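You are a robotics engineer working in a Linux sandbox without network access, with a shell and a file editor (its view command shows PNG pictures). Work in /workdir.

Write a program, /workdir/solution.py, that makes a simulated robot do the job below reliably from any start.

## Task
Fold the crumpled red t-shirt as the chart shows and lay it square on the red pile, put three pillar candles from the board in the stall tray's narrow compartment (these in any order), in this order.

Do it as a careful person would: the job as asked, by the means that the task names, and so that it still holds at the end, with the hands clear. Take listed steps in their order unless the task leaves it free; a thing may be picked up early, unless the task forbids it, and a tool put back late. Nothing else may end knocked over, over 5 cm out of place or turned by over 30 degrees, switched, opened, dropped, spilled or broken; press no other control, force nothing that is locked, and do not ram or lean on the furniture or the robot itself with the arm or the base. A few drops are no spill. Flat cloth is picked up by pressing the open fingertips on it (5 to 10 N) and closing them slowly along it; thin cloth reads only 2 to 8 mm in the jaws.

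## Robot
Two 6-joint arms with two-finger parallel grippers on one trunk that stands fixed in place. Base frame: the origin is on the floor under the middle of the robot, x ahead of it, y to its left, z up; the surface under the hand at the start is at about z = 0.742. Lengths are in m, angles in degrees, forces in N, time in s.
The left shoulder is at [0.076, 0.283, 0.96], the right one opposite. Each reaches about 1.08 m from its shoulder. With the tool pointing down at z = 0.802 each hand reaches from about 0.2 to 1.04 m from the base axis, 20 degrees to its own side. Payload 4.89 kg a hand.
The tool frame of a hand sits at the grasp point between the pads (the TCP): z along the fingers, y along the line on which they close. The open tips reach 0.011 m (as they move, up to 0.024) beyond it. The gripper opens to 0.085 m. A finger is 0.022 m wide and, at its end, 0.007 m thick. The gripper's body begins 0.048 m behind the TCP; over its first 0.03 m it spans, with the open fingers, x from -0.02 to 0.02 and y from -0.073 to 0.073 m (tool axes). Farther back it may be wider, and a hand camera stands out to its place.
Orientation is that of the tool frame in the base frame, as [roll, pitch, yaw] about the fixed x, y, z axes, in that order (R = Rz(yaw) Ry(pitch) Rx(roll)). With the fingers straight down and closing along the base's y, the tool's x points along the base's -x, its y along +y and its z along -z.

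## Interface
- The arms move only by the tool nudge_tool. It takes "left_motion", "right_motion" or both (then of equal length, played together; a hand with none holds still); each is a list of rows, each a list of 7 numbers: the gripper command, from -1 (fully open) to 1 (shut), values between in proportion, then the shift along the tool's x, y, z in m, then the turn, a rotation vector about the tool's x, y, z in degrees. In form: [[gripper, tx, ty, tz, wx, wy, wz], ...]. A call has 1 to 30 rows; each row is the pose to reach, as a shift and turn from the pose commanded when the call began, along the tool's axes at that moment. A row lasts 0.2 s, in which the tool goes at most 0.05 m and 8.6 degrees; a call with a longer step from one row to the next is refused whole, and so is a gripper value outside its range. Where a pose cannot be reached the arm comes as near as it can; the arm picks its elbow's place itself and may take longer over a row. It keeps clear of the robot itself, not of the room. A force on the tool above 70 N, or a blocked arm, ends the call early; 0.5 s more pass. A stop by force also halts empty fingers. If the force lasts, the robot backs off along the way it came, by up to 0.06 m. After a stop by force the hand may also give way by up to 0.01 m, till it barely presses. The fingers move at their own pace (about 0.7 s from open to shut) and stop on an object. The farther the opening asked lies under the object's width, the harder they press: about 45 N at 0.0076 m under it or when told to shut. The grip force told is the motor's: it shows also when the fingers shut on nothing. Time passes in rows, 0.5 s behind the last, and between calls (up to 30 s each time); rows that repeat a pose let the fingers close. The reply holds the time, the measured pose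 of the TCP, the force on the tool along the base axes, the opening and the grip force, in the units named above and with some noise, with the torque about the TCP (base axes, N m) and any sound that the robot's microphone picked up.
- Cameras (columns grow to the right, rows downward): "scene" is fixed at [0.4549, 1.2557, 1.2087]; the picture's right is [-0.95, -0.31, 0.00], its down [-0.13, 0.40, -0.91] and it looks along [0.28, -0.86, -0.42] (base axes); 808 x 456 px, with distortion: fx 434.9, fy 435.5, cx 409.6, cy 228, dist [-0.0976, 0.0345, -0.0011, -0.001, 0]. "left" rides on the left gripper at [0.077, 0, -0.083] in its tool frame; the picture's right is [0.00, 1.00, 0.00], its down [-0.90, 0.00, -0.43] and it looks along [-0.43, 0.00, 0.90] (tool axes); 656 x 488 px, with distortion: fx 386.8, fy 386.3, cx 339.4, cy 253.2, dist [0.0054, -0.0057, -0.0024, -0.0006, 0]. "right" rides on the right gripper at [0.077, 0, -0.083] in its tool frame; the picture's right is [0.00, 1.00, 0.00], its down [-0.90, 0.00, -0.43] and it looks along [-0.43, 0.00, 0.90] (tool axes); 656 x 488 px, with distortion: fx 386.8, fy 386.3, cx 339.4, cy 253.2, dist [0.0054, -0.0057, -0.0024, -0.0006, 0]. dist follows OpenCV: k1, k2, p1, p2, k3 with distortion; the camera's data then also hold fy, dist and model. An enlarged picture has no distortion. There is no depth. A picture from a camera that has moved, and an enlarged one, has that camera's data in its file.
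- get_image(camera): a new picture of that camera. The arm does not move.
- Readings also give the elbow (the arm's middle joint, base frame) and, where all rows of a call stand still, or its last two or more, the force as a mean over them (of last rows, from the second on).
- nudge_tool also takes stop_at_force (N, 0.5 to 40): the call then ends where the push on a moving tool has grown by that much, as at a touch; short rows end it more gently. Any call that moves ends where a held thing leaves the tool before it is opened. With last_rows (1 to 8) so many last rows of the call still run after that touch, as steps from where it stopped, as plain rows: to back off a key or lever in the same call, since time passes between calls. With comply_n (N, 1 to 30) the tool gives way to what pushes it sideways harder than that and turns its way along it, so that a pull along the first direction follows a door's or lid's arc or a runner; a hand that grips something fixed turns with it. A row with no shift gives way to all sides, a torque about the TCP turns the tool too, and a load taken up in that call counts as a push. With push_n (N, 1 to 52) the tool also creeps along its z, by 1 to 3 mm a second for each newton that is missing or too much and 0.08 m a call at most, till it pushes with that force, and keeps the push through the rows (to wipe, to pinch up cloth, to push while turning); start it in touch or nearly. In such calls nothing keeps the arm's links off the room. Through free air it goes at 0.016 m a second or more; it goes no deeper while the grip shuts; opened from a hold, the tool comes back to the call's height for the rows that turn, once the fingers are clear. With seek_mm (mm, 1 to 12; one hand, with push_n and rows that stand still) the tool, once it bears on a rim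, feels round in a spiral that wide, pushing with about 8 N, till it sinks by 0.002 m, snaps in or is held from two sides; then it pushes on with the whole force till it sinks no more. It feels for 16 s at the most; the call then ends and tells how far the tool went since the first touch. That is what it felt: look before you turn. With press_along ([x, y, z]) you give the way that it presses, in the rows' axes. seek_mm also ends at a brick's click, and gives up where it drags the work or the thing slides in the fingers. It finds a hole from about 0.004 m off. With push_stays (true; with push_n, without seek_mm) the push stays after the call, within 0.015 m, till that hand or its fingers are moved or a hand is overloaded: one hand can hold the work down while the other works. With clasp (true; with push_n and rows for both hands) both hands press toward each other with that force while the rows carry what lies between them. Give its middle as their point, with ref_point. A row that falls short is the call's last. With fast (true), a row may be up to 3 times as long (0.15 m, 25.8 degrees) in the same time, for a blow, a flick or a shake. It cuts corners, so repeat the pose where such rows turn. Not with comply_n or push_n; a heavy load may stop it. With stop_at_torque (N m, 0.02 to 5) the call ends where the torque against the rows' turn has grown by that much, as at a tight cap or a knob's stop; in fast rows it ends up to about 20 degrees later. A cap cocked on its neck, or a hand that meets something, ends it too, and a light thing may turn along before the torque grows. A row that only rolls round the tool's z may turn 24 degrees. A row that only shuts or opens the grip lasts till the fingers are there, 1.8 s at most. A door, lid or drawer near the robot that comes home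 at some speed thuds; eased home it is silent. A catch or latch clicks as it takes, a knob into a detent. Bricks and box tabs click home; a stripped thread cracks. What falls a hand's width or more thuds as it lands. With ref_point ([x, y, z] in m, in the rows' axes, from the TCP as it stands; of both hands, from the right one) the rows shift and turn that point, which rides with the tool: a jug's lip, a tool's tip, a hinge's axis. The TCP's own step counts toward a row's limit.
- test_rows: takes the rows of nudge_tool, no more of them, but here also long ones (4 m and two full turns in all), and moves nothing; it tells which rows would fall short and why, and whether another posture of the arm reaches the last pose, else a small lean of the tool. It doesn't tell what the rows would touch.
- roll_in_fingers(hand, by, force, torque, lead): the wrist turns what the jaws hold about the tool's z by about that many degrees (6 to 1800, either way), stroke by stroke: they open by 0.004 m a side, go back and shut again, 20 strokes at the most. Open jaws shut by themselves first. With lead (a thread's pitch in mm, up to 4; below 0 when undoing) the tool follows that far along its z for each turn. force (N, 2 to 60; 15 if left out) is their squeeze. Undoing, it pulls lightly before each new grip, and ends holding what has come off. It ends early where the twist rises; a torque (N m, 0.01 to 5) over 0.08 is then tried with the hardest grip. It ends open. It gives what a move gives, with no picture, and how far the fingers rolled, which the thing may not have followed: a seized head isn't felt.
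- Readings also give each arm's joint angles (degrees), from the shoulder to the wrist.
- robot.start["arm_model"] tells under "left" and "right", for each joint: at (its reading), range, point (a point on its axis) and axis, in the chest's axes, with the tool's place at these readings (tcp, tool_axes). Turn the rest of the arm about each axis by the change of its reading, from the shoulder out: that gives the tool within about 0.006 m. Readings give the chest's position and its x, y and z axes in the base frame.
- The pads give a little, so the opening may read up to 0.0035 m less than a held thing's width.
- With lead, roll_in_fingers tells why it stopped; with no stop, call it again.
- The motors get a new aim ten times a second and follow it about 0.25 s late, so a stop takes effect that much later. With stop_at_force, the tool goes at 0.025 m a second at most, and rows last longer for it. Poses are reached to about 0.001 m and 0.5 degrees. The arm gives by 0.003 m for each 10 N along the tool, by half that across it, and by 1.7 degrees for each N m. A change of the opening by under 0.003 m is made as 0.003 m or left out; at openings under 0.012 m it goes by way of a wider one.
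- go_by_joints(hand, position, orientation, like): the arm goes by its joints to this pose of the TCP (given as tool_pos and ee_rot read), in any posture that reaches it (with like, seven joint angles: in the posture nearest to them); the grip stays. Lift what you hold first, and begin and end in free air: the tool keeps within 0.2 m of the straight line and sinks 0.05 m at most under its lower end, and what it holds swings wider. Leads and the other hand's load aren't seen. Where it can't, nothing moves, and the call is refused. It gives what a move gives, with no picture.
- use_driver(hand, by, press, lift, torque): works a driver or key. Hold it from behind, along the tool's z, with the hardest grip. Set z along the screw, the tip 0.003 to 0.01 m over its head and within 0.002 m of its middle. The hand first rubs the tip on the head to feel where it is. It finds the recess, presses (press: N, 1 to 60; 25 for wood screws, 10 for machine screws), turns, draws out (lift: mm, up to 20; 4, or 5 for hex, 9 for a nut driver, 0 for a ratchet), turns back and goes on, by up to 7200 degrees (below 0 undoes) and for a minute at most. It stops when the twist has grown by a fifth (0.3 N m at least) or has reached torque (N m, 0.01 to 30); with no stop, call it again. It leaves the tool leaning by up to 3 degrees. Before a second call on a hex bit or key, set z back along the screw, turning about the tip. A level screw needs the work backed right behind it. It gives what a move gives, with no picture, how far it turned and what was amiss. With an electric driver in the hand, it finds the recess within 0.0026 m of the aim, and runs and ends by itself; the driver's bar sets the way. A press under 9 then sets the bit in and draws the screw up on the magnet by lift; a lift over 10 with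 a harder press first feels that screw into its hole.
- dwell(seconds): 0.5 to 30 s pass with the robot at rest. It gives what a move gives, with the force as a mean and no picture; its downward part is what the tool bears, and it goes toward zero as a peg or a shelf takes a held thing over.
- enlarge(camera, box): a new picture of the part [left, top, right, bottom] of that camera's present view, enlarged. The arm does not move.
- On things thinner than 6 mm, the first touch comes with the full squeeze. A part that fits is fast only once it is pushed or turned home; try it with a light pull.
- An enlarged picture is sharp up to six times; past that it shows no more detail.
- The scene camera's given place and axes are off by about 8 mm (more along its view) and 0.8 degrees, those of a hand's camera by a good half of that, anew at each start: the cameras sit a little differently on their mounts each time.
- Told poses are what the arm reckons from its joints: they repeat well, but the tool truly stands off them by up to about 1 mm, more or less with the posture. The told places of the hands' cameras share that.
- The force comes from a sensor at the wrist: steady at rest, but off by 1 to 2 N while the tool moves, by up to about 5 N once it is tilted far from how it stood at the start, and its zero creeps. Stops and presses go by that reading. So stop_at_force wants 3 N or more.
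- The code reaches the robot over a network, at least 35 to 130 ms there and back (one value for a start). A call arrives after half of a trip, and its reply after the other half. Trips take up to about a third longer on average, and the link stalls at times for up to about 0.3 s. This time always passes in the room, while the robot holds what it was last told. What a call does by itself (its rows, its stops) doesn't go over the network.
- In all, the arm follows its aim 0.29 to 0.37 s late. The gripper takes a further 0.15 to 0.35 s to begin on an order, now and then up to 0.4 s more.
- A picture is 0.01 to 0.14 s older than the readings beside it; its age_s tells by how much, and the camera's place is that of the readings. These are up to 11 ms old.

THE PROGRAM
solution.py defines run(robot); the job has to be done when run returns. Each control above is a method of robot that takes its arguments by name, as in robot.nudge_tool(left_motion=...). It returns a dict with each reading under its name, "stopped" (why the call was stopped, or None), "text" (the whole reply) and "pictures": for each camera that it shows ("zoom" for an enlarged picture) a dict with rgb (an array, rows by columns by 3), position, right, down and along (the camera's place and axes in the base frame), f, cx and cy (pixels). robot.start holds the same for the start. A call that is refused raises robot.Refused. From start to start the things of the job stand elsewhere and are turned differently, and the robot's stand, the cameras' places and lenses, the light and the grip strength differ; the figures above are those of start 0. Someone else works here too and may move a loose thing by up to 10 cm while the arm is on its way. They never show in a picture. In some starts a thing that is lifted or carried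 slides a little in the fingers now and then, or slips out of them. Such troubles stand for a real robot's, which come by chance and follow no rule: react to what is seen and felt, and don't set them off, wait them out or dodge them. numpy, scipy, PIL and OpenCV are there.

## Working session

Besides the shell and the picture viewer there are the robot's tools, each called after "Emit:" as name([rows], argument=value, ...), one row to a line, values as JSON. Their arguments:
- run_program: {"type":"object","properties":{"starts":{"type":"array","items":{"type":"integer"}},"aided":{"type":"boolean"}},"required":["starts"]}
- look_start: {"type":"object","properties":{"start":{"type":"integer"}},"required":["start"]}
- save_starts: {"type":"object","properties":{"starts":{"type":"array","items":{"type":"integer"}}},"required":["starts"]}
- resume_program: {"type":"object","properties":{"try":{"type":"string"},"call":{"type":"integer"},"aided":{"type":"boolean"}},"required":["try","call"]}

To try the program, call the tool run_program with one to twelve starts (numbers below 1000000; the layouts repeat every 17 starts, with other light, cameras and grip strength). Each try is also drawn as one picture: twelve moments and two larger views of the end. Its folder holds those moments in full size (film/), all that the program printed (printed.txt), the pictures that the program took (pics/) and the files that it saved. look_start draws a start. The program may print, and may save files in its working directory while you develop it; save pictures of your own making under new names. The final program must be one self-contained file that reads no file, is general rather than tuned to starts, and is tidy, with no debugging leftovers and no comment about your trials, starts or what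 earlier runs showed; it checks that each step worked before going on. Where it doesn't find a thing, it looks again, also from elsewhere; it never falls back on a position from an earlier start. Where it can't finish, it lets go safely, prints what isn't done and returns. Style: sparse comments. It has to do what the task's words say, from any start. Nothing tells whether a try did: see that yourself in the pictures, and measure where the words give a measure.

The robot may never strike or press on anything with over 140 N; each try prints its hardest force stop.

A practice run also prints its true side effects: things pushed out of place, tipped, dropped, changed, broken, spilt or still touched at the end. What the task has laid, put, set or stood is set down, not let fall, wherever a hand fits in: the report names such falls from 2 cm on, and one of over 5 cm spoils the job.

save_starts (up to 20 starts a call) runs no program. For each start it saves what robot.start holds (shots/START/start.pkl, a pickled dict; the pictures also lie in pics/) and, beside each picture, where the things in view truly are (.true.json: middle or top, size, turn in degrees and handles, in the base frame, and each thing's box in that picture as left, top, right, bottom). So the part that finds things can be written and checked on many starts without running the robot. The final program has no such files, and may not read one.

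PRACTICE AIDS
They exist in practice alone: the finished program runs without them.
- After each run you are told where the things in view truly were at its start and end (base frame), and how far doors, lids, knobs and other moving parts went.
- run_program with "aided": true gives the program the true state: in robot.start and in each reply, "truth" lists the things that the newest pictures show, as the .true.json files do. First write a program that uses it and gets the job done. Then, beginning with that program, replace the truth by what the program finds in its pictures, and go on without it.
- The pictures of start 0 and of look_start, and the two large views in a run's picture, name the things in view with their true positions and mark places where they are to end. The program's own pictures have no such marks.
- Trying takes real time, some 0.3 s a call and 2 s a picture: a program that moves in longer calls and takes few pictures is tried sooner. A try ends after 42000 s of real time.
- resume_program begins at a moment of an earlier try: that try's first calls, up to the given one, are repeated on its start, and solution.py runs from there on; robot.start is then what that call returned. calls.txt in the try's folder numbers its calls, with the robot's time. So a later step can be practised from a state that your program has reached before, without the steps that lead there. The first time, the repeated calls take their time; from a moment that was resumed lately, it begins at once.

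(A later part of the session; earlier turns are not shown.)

View /tmp/a.png

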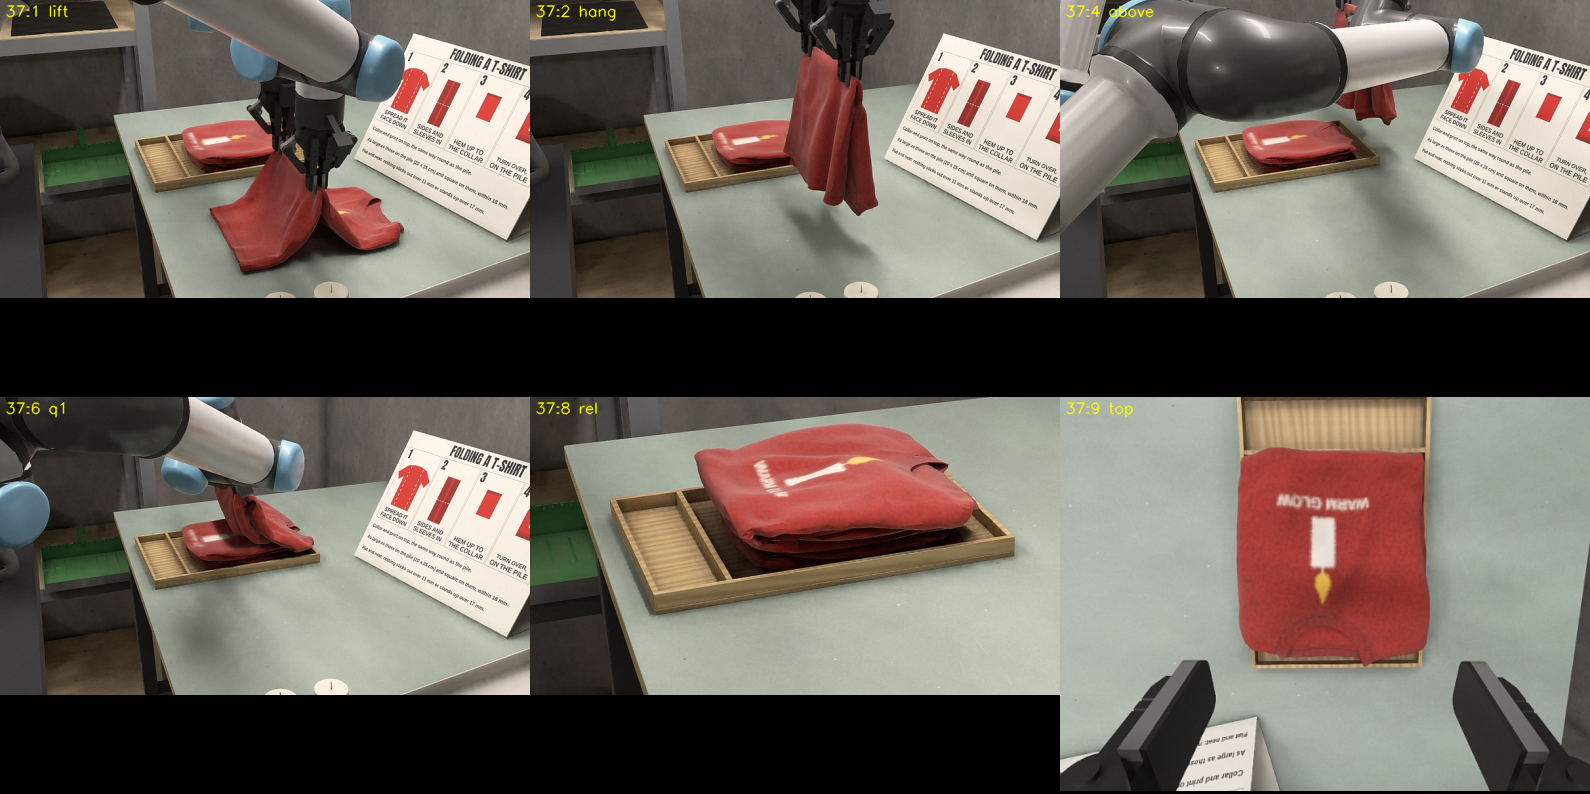

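```bash
cd /workdir && ls && ls runs dev && cat dev/base.py && cat dev/geo.py && cat dev/truth.py dev/sheet.py
```

```text
dev
pics
runs
shots
solution.py
start0
dev:
__pycache__
base.py
geo.py
sheet.py
truth.py

runs:
002_start0
003_start3
004_start3
005_start20
005_start3
005_start37
006_start20
006_start3
006_start37
007_start37
008_start37
009_start37
010_start37
011_start37
012_start37
013_start37
014_start37
015_start37
016_start37
017_start37
018_start37
019_start37
020_start37
021_start37
022_start37
023_start37
024_start37
025_start37
026_start37
027_start37
028_start37
029_start37
030_start37
031_start37
032_start37
import time, pickle
import numpy as np, cv2
from scipy.spatial.transform import Rotation as Rot
from geo import *
np.set_printoptions(precision=3, suppress=True, linewidth=200)
HANDS=('left','right')
UP=np.array([0,0,1.])
BASE={'left':np.array([.06,.42,.96]),'right':np.array([.06,-.42,.96])}
def unit(v):
    v=np.asarray(v,float); return v/(np.linalg.norm(v)+1e-12)
def down(yaw=0, lean=0, toward=0):
    """fingers down; yaw: camera looks along that azimuth; tips lean toward azimuth"""
    R=Rot.from_euler('z',yaw,degrees=True).as_matrix()@np.diag([-1.,1,-1])
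    a=np.radians(toward)
    return Rot.from_rotvec(np.radians(lean)*np.array([np.sin(a),-np.cos(a),0])).as_matrix()@R
CAM_P=np.array([.077,0,-.083]); CAM_R=np.array([[0,1,0],[-.9033,0,-.4289],[-.4289,0,.9033]]).T
def cam_pose(eye,target,downhint):
    a=unit(np.array(target,float)-eye); d=unit(downhint-a*(a@np.array(downhint,float))); r=np.cross(d,a)
    R=np.stack([r,d,a],1)@CAM_R.T
    R=Rot.from_matrix(R).as_matrix()
    return np.array(eye)-R@CAM_P,R
def gcmd(w): return float(np.clip(1-2*w/.085,-1,1))
class Bot:
    def __init__(s,robot):
        s.r=robot; s.last=robot.start
        if 'left_tool_pos' not in s.last: s.last=robot.dwell(seconds=.5)
        s.p={}; s.R={}; s.w={}
        for h in HANDS:
            s.sync(h); s.w[h]=0 if s.last[h+'_finger_force']>5 else s.last[h+'_gripper_width']
        s.n=0; s.t0=time.time(); s.truth={}
        s.note(robot.start)
    def note(s,r):
        for t in r.get('truth') or []: s.truth[t['name']]=t
    def sync(s,h):
        s.p[h]=np.array(s.last[h+'_tool_pos']); s.R[h]=Rot.from_euler('xyz',s.last[h+'_ee_rot'],degrees=True).as_matrix()
    def pos(s,h): return np.array(s.last[h+'_tool_pos'])
    def say(s,tag,hs=HANDS):
        L=s.last
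        print(f"[{tag}] t={L['time']} real={time.time()-s.t0:.0f} stop={L['stopped']}", *[f"{h[0]}: p={L[h+'_tool_pos']} F={L.get(h+'_mean force',L[h+'_ft_force'])} w={L[h+'_gripper_width']} g={L[h+'_finger_force']}" for h in hs], [l for l in L['text'].split('\n') if not l.startswith(('time','left_','right_','chest','left joints','right joints'))],flush=True)
    def play(s,tr,**kw):
        """tr: hand -> list of (p,R,w), one a row"""
        n=len(next(iter(tr.values())))
        for i in range(0,n,30):
            a={}
            for h,t in tr.items():
                a[h+'_motion']=[[gcmd(w),*map(float,s.R[h].T@(p-s.p[h])),*map(float,Rot.from_matrix(s.R[h].T@R).as_rotvec(degrees=True))] for p,R,w in t[i:i+30]]
            s.last=s.r.nudge_tool(**a,**kw)
            for h,t in tr.items():
                s.p[h],s.R[h],s.w[h]=t[i:i+30][-1]
                if s.last['stopped'] or 'push_n' in kw or np.linalg.norm(s.last[h+'_ft_force'])<4 or np.linalg.norm(s.p[h]-s.pos(h))>.01: s.sync(h)
            if s.last['stopped']: break
        s.say('move',tuple(tr))
        return s.last
    def rows(s,*steps,v=.2,turn=40):
        """steps: dict hand->(p,R,w) (None keeps); optional 'n' rows,'v'"""
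        hs=[h for h in HANDS if any(h in st for st in steps)]
        cur={h:(s.p[h],s.R[h],s.w[h]) for h in hs}; tr={h:[] for h in hs}
        for st in steps:
            nx={h:tuple(c if x is None else x for c,x in zip(cur[h],(tuple(st.get(h,()))+(None,)*3)[:3])) for h in hs}
            nx={h:(np.array(x[0],float),x[1],x[2]) for h,x in nx.items()}
            rv={h:Rot.from_matrix(cur[h][1].T@nx[h][1]).as_rotvec() for h in hs}
            n=max([st.get('n',1)]+[int(np.ceil(max(np.linalg.norm(nx[h][0]-cur[h][0])/(st.get('v',v)*.2),np.degrees(np.linalg.norm(rv[h]))/(turn*.2)))) for h in hs])
            for k in range(1,n+1):
                f=k/n
                for h in hs: tr[h].append((cur[h][0]+f*(nx[h][0]-cur[h][0]),cur[h][1]@Rot.from_rotvec(f*rv[h]).as_matrix(),nx[h][2]))
            cur=nx
        return tr
    def move(s,*steps,v=.2,turn=40,**kw):
        return s.play(s.rows(*steps,v=v,turn=turn),**kw)
    def pic(s,c,tag=''):
        r=s.r.get_image(camera=c); s.note(r)
        p=r['pictures'][c]; s.n+=1
        pickle.dump(dict(p,truth=r.get('truth'),tag=tag),open(f'p{s.n:03d}.pkl','wb'))
        t=[t for t in r.get('truth') or [] if t['name']=='red t-shirt']
        print('pic',s.n,c,tag,t and {k:t[0].get(k) for k in('own_corners','neck','lies_open','top_z')})
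        return p

SIDE={'left':1.,'right':-1.}
def ik(h,p,R):
    p=np.asarray(p,float); z=R[...,2]; W=p-.242*z-BASE[h]
    rho=np.hypot(W[...,0],W[...,1])
    az=np.arctan2(W[...,1],W[...,0])+SIDE[h]*np.arcsin(np.clip(.134/rho,-1,1))
    n=np.stack([-np.sin(az),np.cos(az),0*az],-1); e=np.stack([np.cos(az),np.sin(az),0*az],-1)
    u=np.cross(z,n); sn=np.linalg.norm(u,axis=-1); u=u/sn[...,None]
    w1=W-.1*u
    r=(w1*e).sum(-1); d=np.hypot(r,w1[...,2])
    q7=np.degrees(np.arctan2((u*R[...,1]).sum(-1),-(u*R[...,0]).sum(-1)))
    return dict(az=np.degrees(az),margin=.817-d,r=r,q7=q7,sn=sn,d=d)
def azim(v): return np.degrees(np.arctan2(v[1],v[0]))
def fit(h,p,yaw,lean0=0):
    for lean in range(lean0,80,5):
        R=down(yaw,lean,azim(np.array(p)-BASE[h]))
        if ik(h,p,R)['margin']>.012: break
    return np.array(p,float),R
def near(a,ref,per=180): return a+per*round((ref-a)/per)
import sys
def quiet(): sys.stdout=open('log.txt','w',buffering=1)

def pinch(b,zt,G,w=.035,F=6):
    """G: hand -> (xy,yaw) or (xy,R)"""
    P={h:(fit(h,[g[0],g[1],zt+.08],y) if np.ndim(y)==0 else (np.array([g[0],g[1],zt+.08]),y)) for h,(g,y) in G.items()}
    b.move({h:(p,R,w) for h,(p,R) in P.items()},{h:([p[0],p[1],zt+.026],) for h,(p,R) in P.items()})
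    b.move(dict({h:() for h in P},n=3),push_n=F)
    b.move(dict({h:(None,None,0) for h in P},n=2),push_n=F)
def own(b): return np.array(b.truth['red t-shirt']['own_corners'])
def release(b,hs,w=.03):
    b.move({h:(None,None,w) for h in hs},dict({h:(b.p[h]+[0,0,.03],) for h in hs},v=.08),{h:(b.p[h]+[0,0,.12],None,.085) for h in hs})
def top(b,c,zt,tag='top',h='right'):
    o='left' if h=='right' else 'right'
    b.move({o:([.5,.5*SIDE[o],1.0],down(0),.085),h:cam_pose(np.array([c[0]-.1,c[1]+.05*SIDE[h],1.24]),[c[0]+.02,c[1],zt],[1,0,0])+(.085,)},v=.24)
    return b.pic(h,tag)
def save_ortho(b,pic,z,box,tag,res=.001):
    b.n+=1
    pickle.dump(dict(rgb=ortho(pic,z,*box,res),tag='ortho '+tag,box=box),open(f'p{b.n:03d}.pkl','wb'))
def look(b,tag,h='left',zt=.7445):
    o='left' if h=='right' else 'right'
    b.move({o:([.5,.4*SIDE[o],1.2],down(0)),h:cam_pose(np.array([.5,.1,1.27]),[.58,.08,zt],[1,0,0])+(.085,)},v=.24)
    p=b.pic(h,tag); save_ortho(b,p,zt+.003,(.3,.9,-.25,.55),tag); return p
def redmask(rgb):
    f=rgb.astype(float); return ((f[...,0]>1.6*f[...,1])&(f[...,0]>1.6*f[...,2])&(f[...,0]>30)).astype(np.uint8)
def outline(p,zt,seed):
    o=ortho(p,zt+.003,.3,.9,-.25,.55,.001); m=redmask(o)
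    cs=cv2.findContours(m,0,1)[0]
    cs=[np.stack([.9-c[:,0,1]*.001,.55-c[:,0,0]*.001],1) for c in cs if len(c)>200]
    return min(cs,key=lambda c:np.linalg.norm(c.mean(0)-seed))

def arc(h,a,c,zt,yaw,H,lean0,lean1,toward,n=10,z1=.012):
    a=np.array(a[:2],float); c=np.array(c[:2],float); out=[]
    for k in range(1,n+1):
        t=k/n; f=(1-np.cos(np.pi*t))/2
        out.append({h:([*(a+f*(c-a)),zt+.024+H*np.sin(np.pi*t)+z1*f],down(yaw,lean0+(lean1-lean0)*t,toward))})
    return out
def zipsteps(*ls): return [{k:v for d in ds for k,v in d.items()} for ds in zip(*ls)]
def zoom(b,tag,box=(250,170,650,420)):
    p=b.r.enlarge(camera='scene',box=list(box))['pictures']['zoom']; b.n+=1
    pickle.dump(dict(p,tag=tag),open(f'p{b.n:03d}.pkl','wb'))

def hinge(h,a,y0,zt,yaw,n=12,hs=.85,z1=.010,short=.008,lean1=0):
    """fold about the line y=y0"""
    r=y0-a[1]; sg=np.sign(r); out=[]
    x0=down(yaw)[:,0]
    for k in range(1,n+1):
        t=k/n; th=np.pi*t
        x=Rot.from_rotvec([-sg*th,0,0]).as_matrix()@x0; x[2]*=.4; x=unit(x)
        zz=np.array([0,-sg*np.tan(np.radians(lean1*t)),-1]); z=unit(zz-x*(x@zz)); R=np.stack([x,np.cross(z,x),z],1)
        out.append({h:([a[0],y0-r*np.cos(th)-sg*short*t,zt+.024+abs(r)*hs*np.sin(th)+z1*t],R)})
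    return out
def letgo(b,hs,w=.02,d=(0,0)):
    b.move({h:(None,None,w) for h in hs},dict({h:(b.p[h]+[d[0],d[1],.035],) for h in hs},v=.08),{h:(b.p[h]+[d[0],d[1],.14],) for h in hs})

def ok(b,*steps):
    tr=b.rows(*steps,v=2,turn=400)
    r=b.r.test_rows(**{h+'_motion':[[gcmd(w),*map(float,b.R[h].T@(p-b.p[h])),*map(float,Rot.from_matrix(b.R[h].T@R).as_rotvec(degrees=True))] for p,R,w in t] for h,t in tr.items()})
    print(r['text'][:300]); return not any('short' in k for k in r)
def tilt(h,lean,splay=0):
    return Rot.from_euler('y',-lean,degrees=True).as_matrix()@down(-90*SIDE[h],splay,-90*SIDE[h])
def tips(x,yc,z,half,lean,w=None,splay=6,**kw):
    d={}
    for h in HANDS:
        R=tilt(h,lean,splay); d[h]=(np.array([x,yc+SIDE[h]*half,z])-.024*R[:,2],R,w)
    return dict(d,**kw)
import numpy as np, cv2
from scipy.spatial.transform import Rotation as Rot

def project(pic, P):
    P=np.asarray(P,float)
    d=P-pic['position']
    z=d@pic['along']
    zz=np.where(z>1e-3,z,1e-3)
    x=d@pic['right']/zz; y=d@pic['down']/zz
    r2=x*x+y*y
    if 'dist' in pic:
        k1,k2,p1,p2,k3=pic['dist']
        k=1+r2*(k1+r2*(k2+r2*k3))
        x,y=x*k+2*p1*x*y+p2*(r2+2*x*x), y*k+p1*(r2+2*y*y)+2*p2*x*y
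    u=np.stack([pic['f']*x+pic['cx'],pic.get('fy',pic['f'])*y+pic['cy']],-1)
    u[(z<=1e-3)|(r2>2.5)]=-1e4
    return u

def ortho(pic,z,x0,x1,y0,y1,res):
    xs=np.arange(x1,x0,-res); ys=np.arange(y1,y0,-res)
    X,Y=np.meshgrid(xs,ys,indexing='ij')
    u=project(pic,np.stack([X,Y,X*0+z],-1)).astype(np.float32)
    return cv2.remap(pic['rgb'],u[...,0],u[...,1],cv2.INTER_LINEAR)

def rays(pic,uv):
    uv=np.asarray(uv,float)
    K=np.array([[pic['f'],0,pic['cx']],[0,pic.get('fy',pic['f']),pic['cy']],[0,0,1]])
    xy=cv2.undistortPoints(uv.reshape(-1,1,2),K,np.asarray(pic.get('dist',np.zeros(5)),float)).reshape(uv.shape)
    return xy[...,:1]*pic['right']+xy[...,1:]*pic['down']+pic['along']
def onplane(pic,uv,z):
    d=rays(pic,uv)
    return pic['position']+d*((z-pic['position'][2])/d[...,2:])
import json,glob,numpy as np
def things(s):
    T={}
    for f in glob.glob(f'/workdir/shots/{s}/pics/*.true.json'):
        for t in json.load(open(f))['things']:
            L=T.setdefault(t['name'],[])
            k=t.get('centre',t.get('top'))
            if not any(np.allclose(k,u.get('centre',u.get('top')),atol=.003) for u in L): L.append(t)
    return T
import sys,glob,pickle,cv2,numpy as np,os,re
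# sheet.py RUNPREFIX cols width [ids or tag regex]
runs=sorted(glob.glob(f'/workdir/runs/{sys.argv[1]}' + ('' if '_' in sys.argv[1] else '_*')),key=lambda r:int(r.split('start')[-1]))
cols=int(sys.argv[2]); W=int(sys.argv[3]); H=int(W*float(os.environ.get("ASP",.66)))
sel=sys.argv[4:]
ims=[]
for run in runs:
  fs=sorted(glob.glob(run+'/p[0-9]*.pkl'))
  for j,f in enumerate(fs):
    p=pickle.load(open(f,'rb')); n=int(os.path.basename(f)[1:4])
    if sel and not any((int(s) in (n,j-len(fs))) if re.fullmatch(r'-?\d+',s) else re.search(s,p.get('tag','')) for s in sel): continue
    im=p['rgb'][:,:,::-1]
    if im.shape[1]==808 and 'CROP' in os.environ:
        x0,y0,x1,y1=map(int,os.environ['CROP'].split(',')); im=im[y0:y1,x0:x1]
    if 'box' in p:
        im=im.copy(); x0,x1,y0,y1=p['box']; r=(x1-x0)/im.shape[0]
        for x in np.arange(np.ceil(x0*10)/10,x1,.1):
            cv2.putText(im,'%.1f'%x,(2,int((x1-x)/r)),0,.5,(255,255,0),1)
            for y in np.arange(np.ceil(y0*10)/10,y1,.1):
                cv2.drawMarker(im,(int((y1-y)/r),int((x1-x)/r)),(255,255,0),0,7)
                cv2.putText(im,'%.1f'%y,(int((y1-y)/r)-10,im.shape[0]-4),0,.5,(255,255,0),1)
    k=min(W/im.shape[1],H/im.shape[0]); im=cv2.resize(im,None,fx=k,fy=k,interpolation=cv2.INTER_AREA)[:H,:W]
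    c=np.zeros((H,W,3),np.uint8); c[:im.shape[0],:im.shape[1]]=im
    cv2.putText(c,run.split('start')[-1]+':'+str(n)+' '+p.get('tag',''),(5,16),0,.5,(0,255,255),1,cv2.LINE_AA); ims.append(c)
while len(ims)%cols: ims.append(c*0)
cv2.imwrite('/tmp/a.png',np.vstack([np.hstack(ims[j:j+cols]) for j in range(0,len(ims),cols)]))
```

```bash
cd /workdir && for r in 029 030 032; do echo "=== $r"; cat runs/${r}_*/solution.py; done
```

```text
=== 029
import sys,os; sys.path.insert(0,'/workdir/dev')
from base import *
def run(robot):
    quiet()
    b=Bot(robot); zt=.7445
    B=(270,130,580,350)
    def under(y0,sg,xs):
        pinch(b,zt,{h:([x,y0],0) for h,x in xs.items()},w=.032)
        def at(d,z,**kw): return dict({h:([x+.003*SIDE[h],y0-sg*d,zt+.024+z],) for h,x in xs.items()},**kw)
        b.move(at(.17,.18),{'n':2}); zoom(b,'apex',B)
        b.move(at(.17,.145),at(.08,.065)); zoom(b,'half',B)
        b.move(at(.04,.035),at(-.015,.006))
        b.move({h:(None,None,.014) for h in HANDS},at(-.04,.014,v=.08),at(-.04,.14)); zoom(b,'rel',B)
    b.move({'right':([.41,-.1,1.0],),'left':([.75,0,1.0],down(0))})
    under(.009,-1,{'left':.785,'right':.41})
    look(b,'side')
=== 030
import sys,os; sys.path.insert(0,'/workdir/dev')
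from base import *
def run(robot):
    quiet()
    b=Bot(robot); zt=.7445
    B=(270,130,580,350)
    def under(sg,G):
        pinch(b,zt,{h:(g,0) for h,g in G.items()},w=.032)
        def at(d,z,**kw): return dict({h:([g[0]+.003*SIDE[h],g[1]-sg*d,zt+.024+z],) for h,g in G.items()},**kw)
        b.move(at(.17,.18),{'n':2}); zoom(b,'apex',B)
        b.move(at(.17,.145),at(.08,.065),at(.04,.035),at(-.015,.006))
        b.move({h:(None,None,.014) for h in HANDS},at(-.04,.014,v=.08),at(-.04,.14)); zoom(b,'rel',B)
    b.move({'right':([.41,-.1,1.0],),'left':([.75,0.2,1.0],down(0))},{'right':([.41,.15,.88],)})
    under(1,{'left':(.79,.179),'right':(.41,.189)})
    look(b,'side')
=== 032
import sys,os; sys.path.insert(0,'/workdir/dev')
from base import *
def run(robot):
    quiet()
    b=Bot(robot); zt=.7445
    B=(220,60,560,320); L='left'
    G={'left':([.598,.19],-90),'right':([.596,.025],90)}
    b.move({'right':([.6,-.05,1.0],down(90)),'left':([.6,0.25,1.0],down(-90))})
    pinch(b,zt,{h:(g,down(y,3,y)) for h,(g,y) in G.items()},w=.046)
    half=.0835
    def both(x,y,z,lr=3,ll=0,tw=75,**kw):
        d={}
        for h in HANDS:
            p=np.array([x,y+SIDE[h]*half,zt+z]); R=down(-90,ll,0) if h=='left' else down(90,lr,tw)
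            d[h]=(p-.024*R[:,2],R)
        print({h:ik(h,*d[h])['margin'].round(3) for h in HANDS})
        return dict(d,**kw)
    b.move(both(.6,.107,.12)); zoom(b,'lift',B)
    b.move(both(.6,.107,.3),{'n':2}); zoom(b,'hang',B); b.pic('scene')
    b.move(both(.7,.3,.31,30),both(.735,.46,.30,60),{'n':2}); zoom(b,'above',B); b.pic('scene')
    b.move(both(.735,.46,.265,60),both(.65,.46,.24,50),both(.58,.46,.175,40,15,60)); zoom(b,'q1',B)
    b.move(both(.51,.46,.10,45,30,45),both(.485,.46,.065,50,35,40)); zoom(b,'laid',(250,140,450,260))
    b.move({h:(None,None,.02) for h in HANDS},both(.46,.46,.085,50,30,40,v=.08),both(.47,.46,.2,30,10,60))
    b.move({'right':([.5,-.4,1.2],down(0))}); zoom(b,'rel',(250,140,450,260))
    b.move({'left':cam_pose(np.array([.58,.46,1.2]),[.65,.46,zt],[1,0,0])+(.085,)})
    b.pic('left','top')
```

```bash
cd /workdir && for r in 005_start37 006_start37 013_start37 014_start37 015_start37; do echo "=== $r"; cat runs/${r}/solution.py; done; ls runs/032_start37 runs/032_start37/*/ | head -80
```

```text
=== 005_start37
import sys,os; sys.path.insert(0,'/workdir/dev')
from base import *
def run(robot):
    k=int(os.getcwd().split('start')[-1])//17
    b=Bot(robot)
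    print('wall',time.time())
    s=b.truth['red t-shirt']; c=np.array(s['centre'])
    zt=b.truth['pillar candle']['foot_top_z'][0]-.009
    g=np.array(s['own_corners'][1]); g[:2]+=.012*unit((c-g)[:2])
    b.move({'right':([g[0],g[1],.87],down(-30),.04)},{'right':([g[0],g[1],zt+.04],)})
    b.move({'right':([g[0],g[1],zt+.027],),'n':2},{'right':(None,None,0),'n':4},{'n':2})
    b.move({'right':([g[0],g[1],1.2],down(0,30,0))},{'right':([.62,.05,1.42],down(35,60,35))},v=.24)
    b.move({'left':([.54,.10,.92],down(-30,45,-30),.06)})
    b.pic('left')
    t=np.array(b.truth['red t-shirt']['own_corners']); t=t[t[:,2].argmin()]
    b.move({'left':(t+[0,0,.012],)},{'left':(None,None,0),'n':3},{'n':2})
    b.pic('left')
    b.move({'left':([.62,.33,1.2],down(0,30,0)),'right':([.62,-.17,1.2],down(0,30,0))})
    b.pic('scene')
    b.move({'left':([.62,.39,1.2],),'right':([.62,-.23,1.2],)},stop_at_force=3)
    b.pic('scene');b.pic('left');b.pic('right')
    yl=b.p['left'][1]-.01; yr=b.p['right'][1]+.01
    def both(x,z,**kw): return dict({'left':([x,yl,z],),'right':([x,yr,z],)},**kw)
    if k%2:
        b.move(both(.68,1.2,v=.7),both(.56,1.2,v=.7),both(.68,1.2,v=.7),both(.62,1.2,v=.7),fast=True)
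        b.pic('scene')
    b.move({'left':([.62,.42,1.14],),'right':([.62+.22,.42-np.sqrt((yl-yr)**2-.22**2),1.14],)})
    d=np.array([-.2,-.085,-.35])
    b.move({h:(b.p[h]+d,) for h in HANDS})
    b.move({'right':(None,None,.04),'n':3},{'right':cam_pose(np.array([.6,.05,1.28]),[.65,.1,zt],[1,0,0])})
    b.pic('scene');b.pic('right')
    print('wall',time.time())
=== 006_start37
import sys,os; sys.path.insert(0,'/workdir/dev')
from base import *
def run(robot):
    quiet()
    k=int(os.getcwd().split('start')[-1])//17
    b=Bot(robot)
    s=b.truth['red t-shirt']; c=np.array(s['centre'])
    zt=b.truth['pillar candle']['foot_top_z'][0]-.009
    def own(): return np.array(b.truth['red t-shirt']['own_corners'])
    def pinch(h,g,yaw,w=.035,z0=0):
        p,R=fit(h,[g[0],g[1],zt+.11],yaw)
        b.move({h:(p,R,w)},{h:([g[0],g[1],zt+z0+.04],)})
        b.move({h:([g[0],g[1],zt+z0+.01],)},stop_at_force=4)
        b.move({h:(None,None,0),'n':4},{'n':1},push_n=6)
    g=own()[1]; g[:2]+=.015*unit((c-g)[:2])
    pinch('right',g,90,.04,.004)
    b.move({'right':([g[0],g[1],1.2],down(20,30,0))},{'right':([.62,.05,1.45],down(35,70,35))},v=.24)
    if b.last['right_gripper_width']<.001: return
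    b.move({'left':([.52,.10,.92],down(-30,45,-30),.06)})
    b.pic('left')
    t=own(); t=t[t[:,2].argmin()]
    if t[2]<.8: return
    b.move({'left':(t+[0,0,.012],)},{'left':(None,None,0),'n':3},{'n':2})
    b.pic('left')
    if b.last['left_gripper_width']<.001: return
    def stretch(L,z,yaw):
        b.move({'left':([.62,.08+L/2-.04,z],down(-yaw,25,0)),'right':([.62,.08-L/2+.04,z],down(yaw,25,0))})
        b.move({'left':([.62,.08+L/2+.01,z],),'right':([.62,.08-L/2-.01,z],)},stop_at_force=3)
        b.pic('scene','stretch');b.pic('left');b.pic('right')
        return b.p['left'][1]-b.p['right'][1]-.015
    def both(x,z,L,lean=None,yaw=0,yc=.08,ang=0,**kw):
        d=L/2*np.array([-np.sin(np.radians(ang)),np.cos(np.radians(ang)),0]); c=np.array([x,yc,z])
        if lean is None: return dict({'left':(c+d,),'right':(c-d,)},**kw)
        return dict({'left':(c+d,down(-yaw,lean,0)),'right':(c-d,down(yaw,lean,0))},**kw)
    L=stretch(.57,1.16,45)
    if k%3==1:
        b.move(both(.68,1.16,L,v=.7),both(.56,1.16,L,v=.7),both(.68,1.16,L,v=.7),both(.62,1.16,L,v=.7),fast=True)
        b.pic('scene','shaken')
    if k%3==2:
        b.move(both(.55,1.16,L,0,45))
        b.move(both(.8,1.1,L,25,45,v=.7),both(.66,.95,L,10,45,v=.7),both(.6,.88,L,0,45,v=.5),fast=True,turn=120)
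    else:
        b.move(both(.8,1.1,L,25,45),both(.6,.88,L,0,45))
    b.pic('scene','laid')
    b.move({'left':([.42,.30,zt+.05],),'right':([.42+np.sqrt(L*L-.42**2),-.12,zt+.05],)})
    b.move({h:(None,None,.04) for h in HANDS},{h:(b.p[h]+[0,0,.1],None,.085) for h in HANDS},{'left':([.5,.45,1.0],),'right':cam_pose(np.array([.52,.0,1.25]),[.65,.08,zt],[1,0,0])})
    b.pic('scene');b.pic('right')
=== 013_start37
import sys,os; sys.path.insert(0,'/workdir/dev')
from base import *
def run(robot):
    quiet()
    b=Bot(robot); zt=.7445
    p=pickle.load(open('/workdir/runs/006_start37/p008.pkl','rb'))
    n1,n2,s1,s2=onplane(p,np.array([(564,407),(639,325),(470,450),(677,231)])*656/900,.747)
    ax=unit(n2-n1); out=np.cross(ax,UP)
    gr=n1+1.25*(s1-n1)-.014*out; gl=n2+1.25*(s2-n2)-.014*out
    a=azim(out)
    pinch(b,zt,{'right':(gr,a+20),'left':(gl,a-20+40)},w=.032)
    if min(b.last[h+'_gripper_width'] for h in HANDS)<.0008: return
    L=np.linalg.norm(gr-gl)-.028; print('L',L)
    def both(x,z,lean=0,yc=.10,tw=0,**kw):
        d=np.array([0,L/2,0]); c=np.array([x,yc,z+zt+.024])
        return dict({'left':(c+d,down(tw,lean,0)),'right':(c-d,down(-tw,lean,0))},**kw)
    b.move({h:(b.p[h]+[-.05,-.05,.2],) for h in HANDS},both(.66,.48,50),both(.83,.46,60),{'n':3})
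    b.pic('scene','hang');b.pic('left');b.pic('right')
    b.move(both(.55,.18,20))
    b.pic('scene','half')
    b.move(both(.42,.015,0))
    b.pic('scene','laid')
    release(b,HANDS)
    look(b,'flat')
=== 014_start37
import sys,os; sys.path.insert(0,'/workdir/dev')
from base import *
def run(robot):
    quiet()
    b=Bot(robot); zt=.7445
    o=own(b); ax=unit((o[0]-o[1])*[1,1,0]); out=np.cross(ax,UP)
    gl=o[0]-.016*ax-.022*out; gr=o[1]+.016*ax-.022*out
    a=azim(ax)
    pinch(b,zt,{'right':(gr,a),'left':(gl,a-180)},w=.03)
    if min(b.last[h+'_gripper_width'] for h in HANDS)<.0008: return
    L=np.linalg.norm(gr-gl)+.005; print('L',L)
    def both(x,z,lean=0,yc=.10,tw=0,**kw):
        d=np.array([0,L/2,0]); c=np.array([x,yc,z+zt+.024])
        return dict({'left':(c+d,down(-90+tw,lean,0)),'right':(c-d,down(90-tw,lean,0))},**kw)
    b.move(both(.65,.2,0),both(.62,.49,40),both(.84,.48,60),{'n':3})
    b.pic('scene','hang')
    b.move(both(.57,.18,20))
    b.pic('scene','half')
    b.move(both(.39,.012,0))
    release(b,HANDS)
    look(b,'flat')
=== 015_start37
import sys,os; sys.path.insert(0,'/workdir/dev')
from base import *
def run(robot):
    quiet()
    b=Bot(robot); zt=.7445
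    gl=np.array([.777,.112+.14,0]); gr=np.array([.779,.112-.14,0])
    pinch(b,zt,{'right':(gr,90-15),'left':(gl,-90+15)},w=.03)
    if min(b.last[h+'_gripper_width'] for h in HANDS)<.0008: return
    L=np.linalg.norm(gr-gl)+.003; print('L',L)
    def both(x,z,lean=0,yc=.10,tw=15,**kw):
        d=np.array([0,L/2,0]); c=np.array([x,yc,z+zt+.024])
        return dict({'left':(c+d,down(-90+tw,lean,0)),'right':(c-d,down(90-tw,lean,0))},**kw)
    for tw in (15,-25):
        b.move(both(.6,.2,10,tw=tw),both(.4,.48,20,tw=tw),both(.35,.47,20,tw=tw),{'n':3})
        b.pic('scene','hang')
        b.move(both(.62,.18,20,tw=tw))
        b.pic('scene','half')
        b.move(both(.785,.012,25,tw=tw))
        b.pic('scene','laid')
    release(b,HANDS)
    look(b,'flat')
runs/032_start37:
calls.txt
film
film.png
log.txt
p001.pkl
p002.pkl
p003.pkl
p004.pkl
p005.pkl
p006.pkl
p007.pkl
p008.pkl
p009.pkl
pics
printed.txt
solution.py

runs/032_start37/film/:
00_180s.png
01_180s.png
02_190s.png
03_190s.png
04_194s.png
05_194s.png
06_198s.png
07_198s.png
08_210s.png
09_210s.png
10_214s.png
11_214s.png

runs/032_start37/pics/:
115_left.json
115_left.png
122_zoom.json
122_zoom.png
124_zoom.json
124_zoom.png
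125_scene.json
125_scene.png
127_zoom.json
127_zoom.png
128_scene.json
128_scene.png
130_zoom.json
130_zoom.png
132_zoom.json
132_zoom.png
136_zoom.json
136_zoom.png
138_left.json
138_left.png
```

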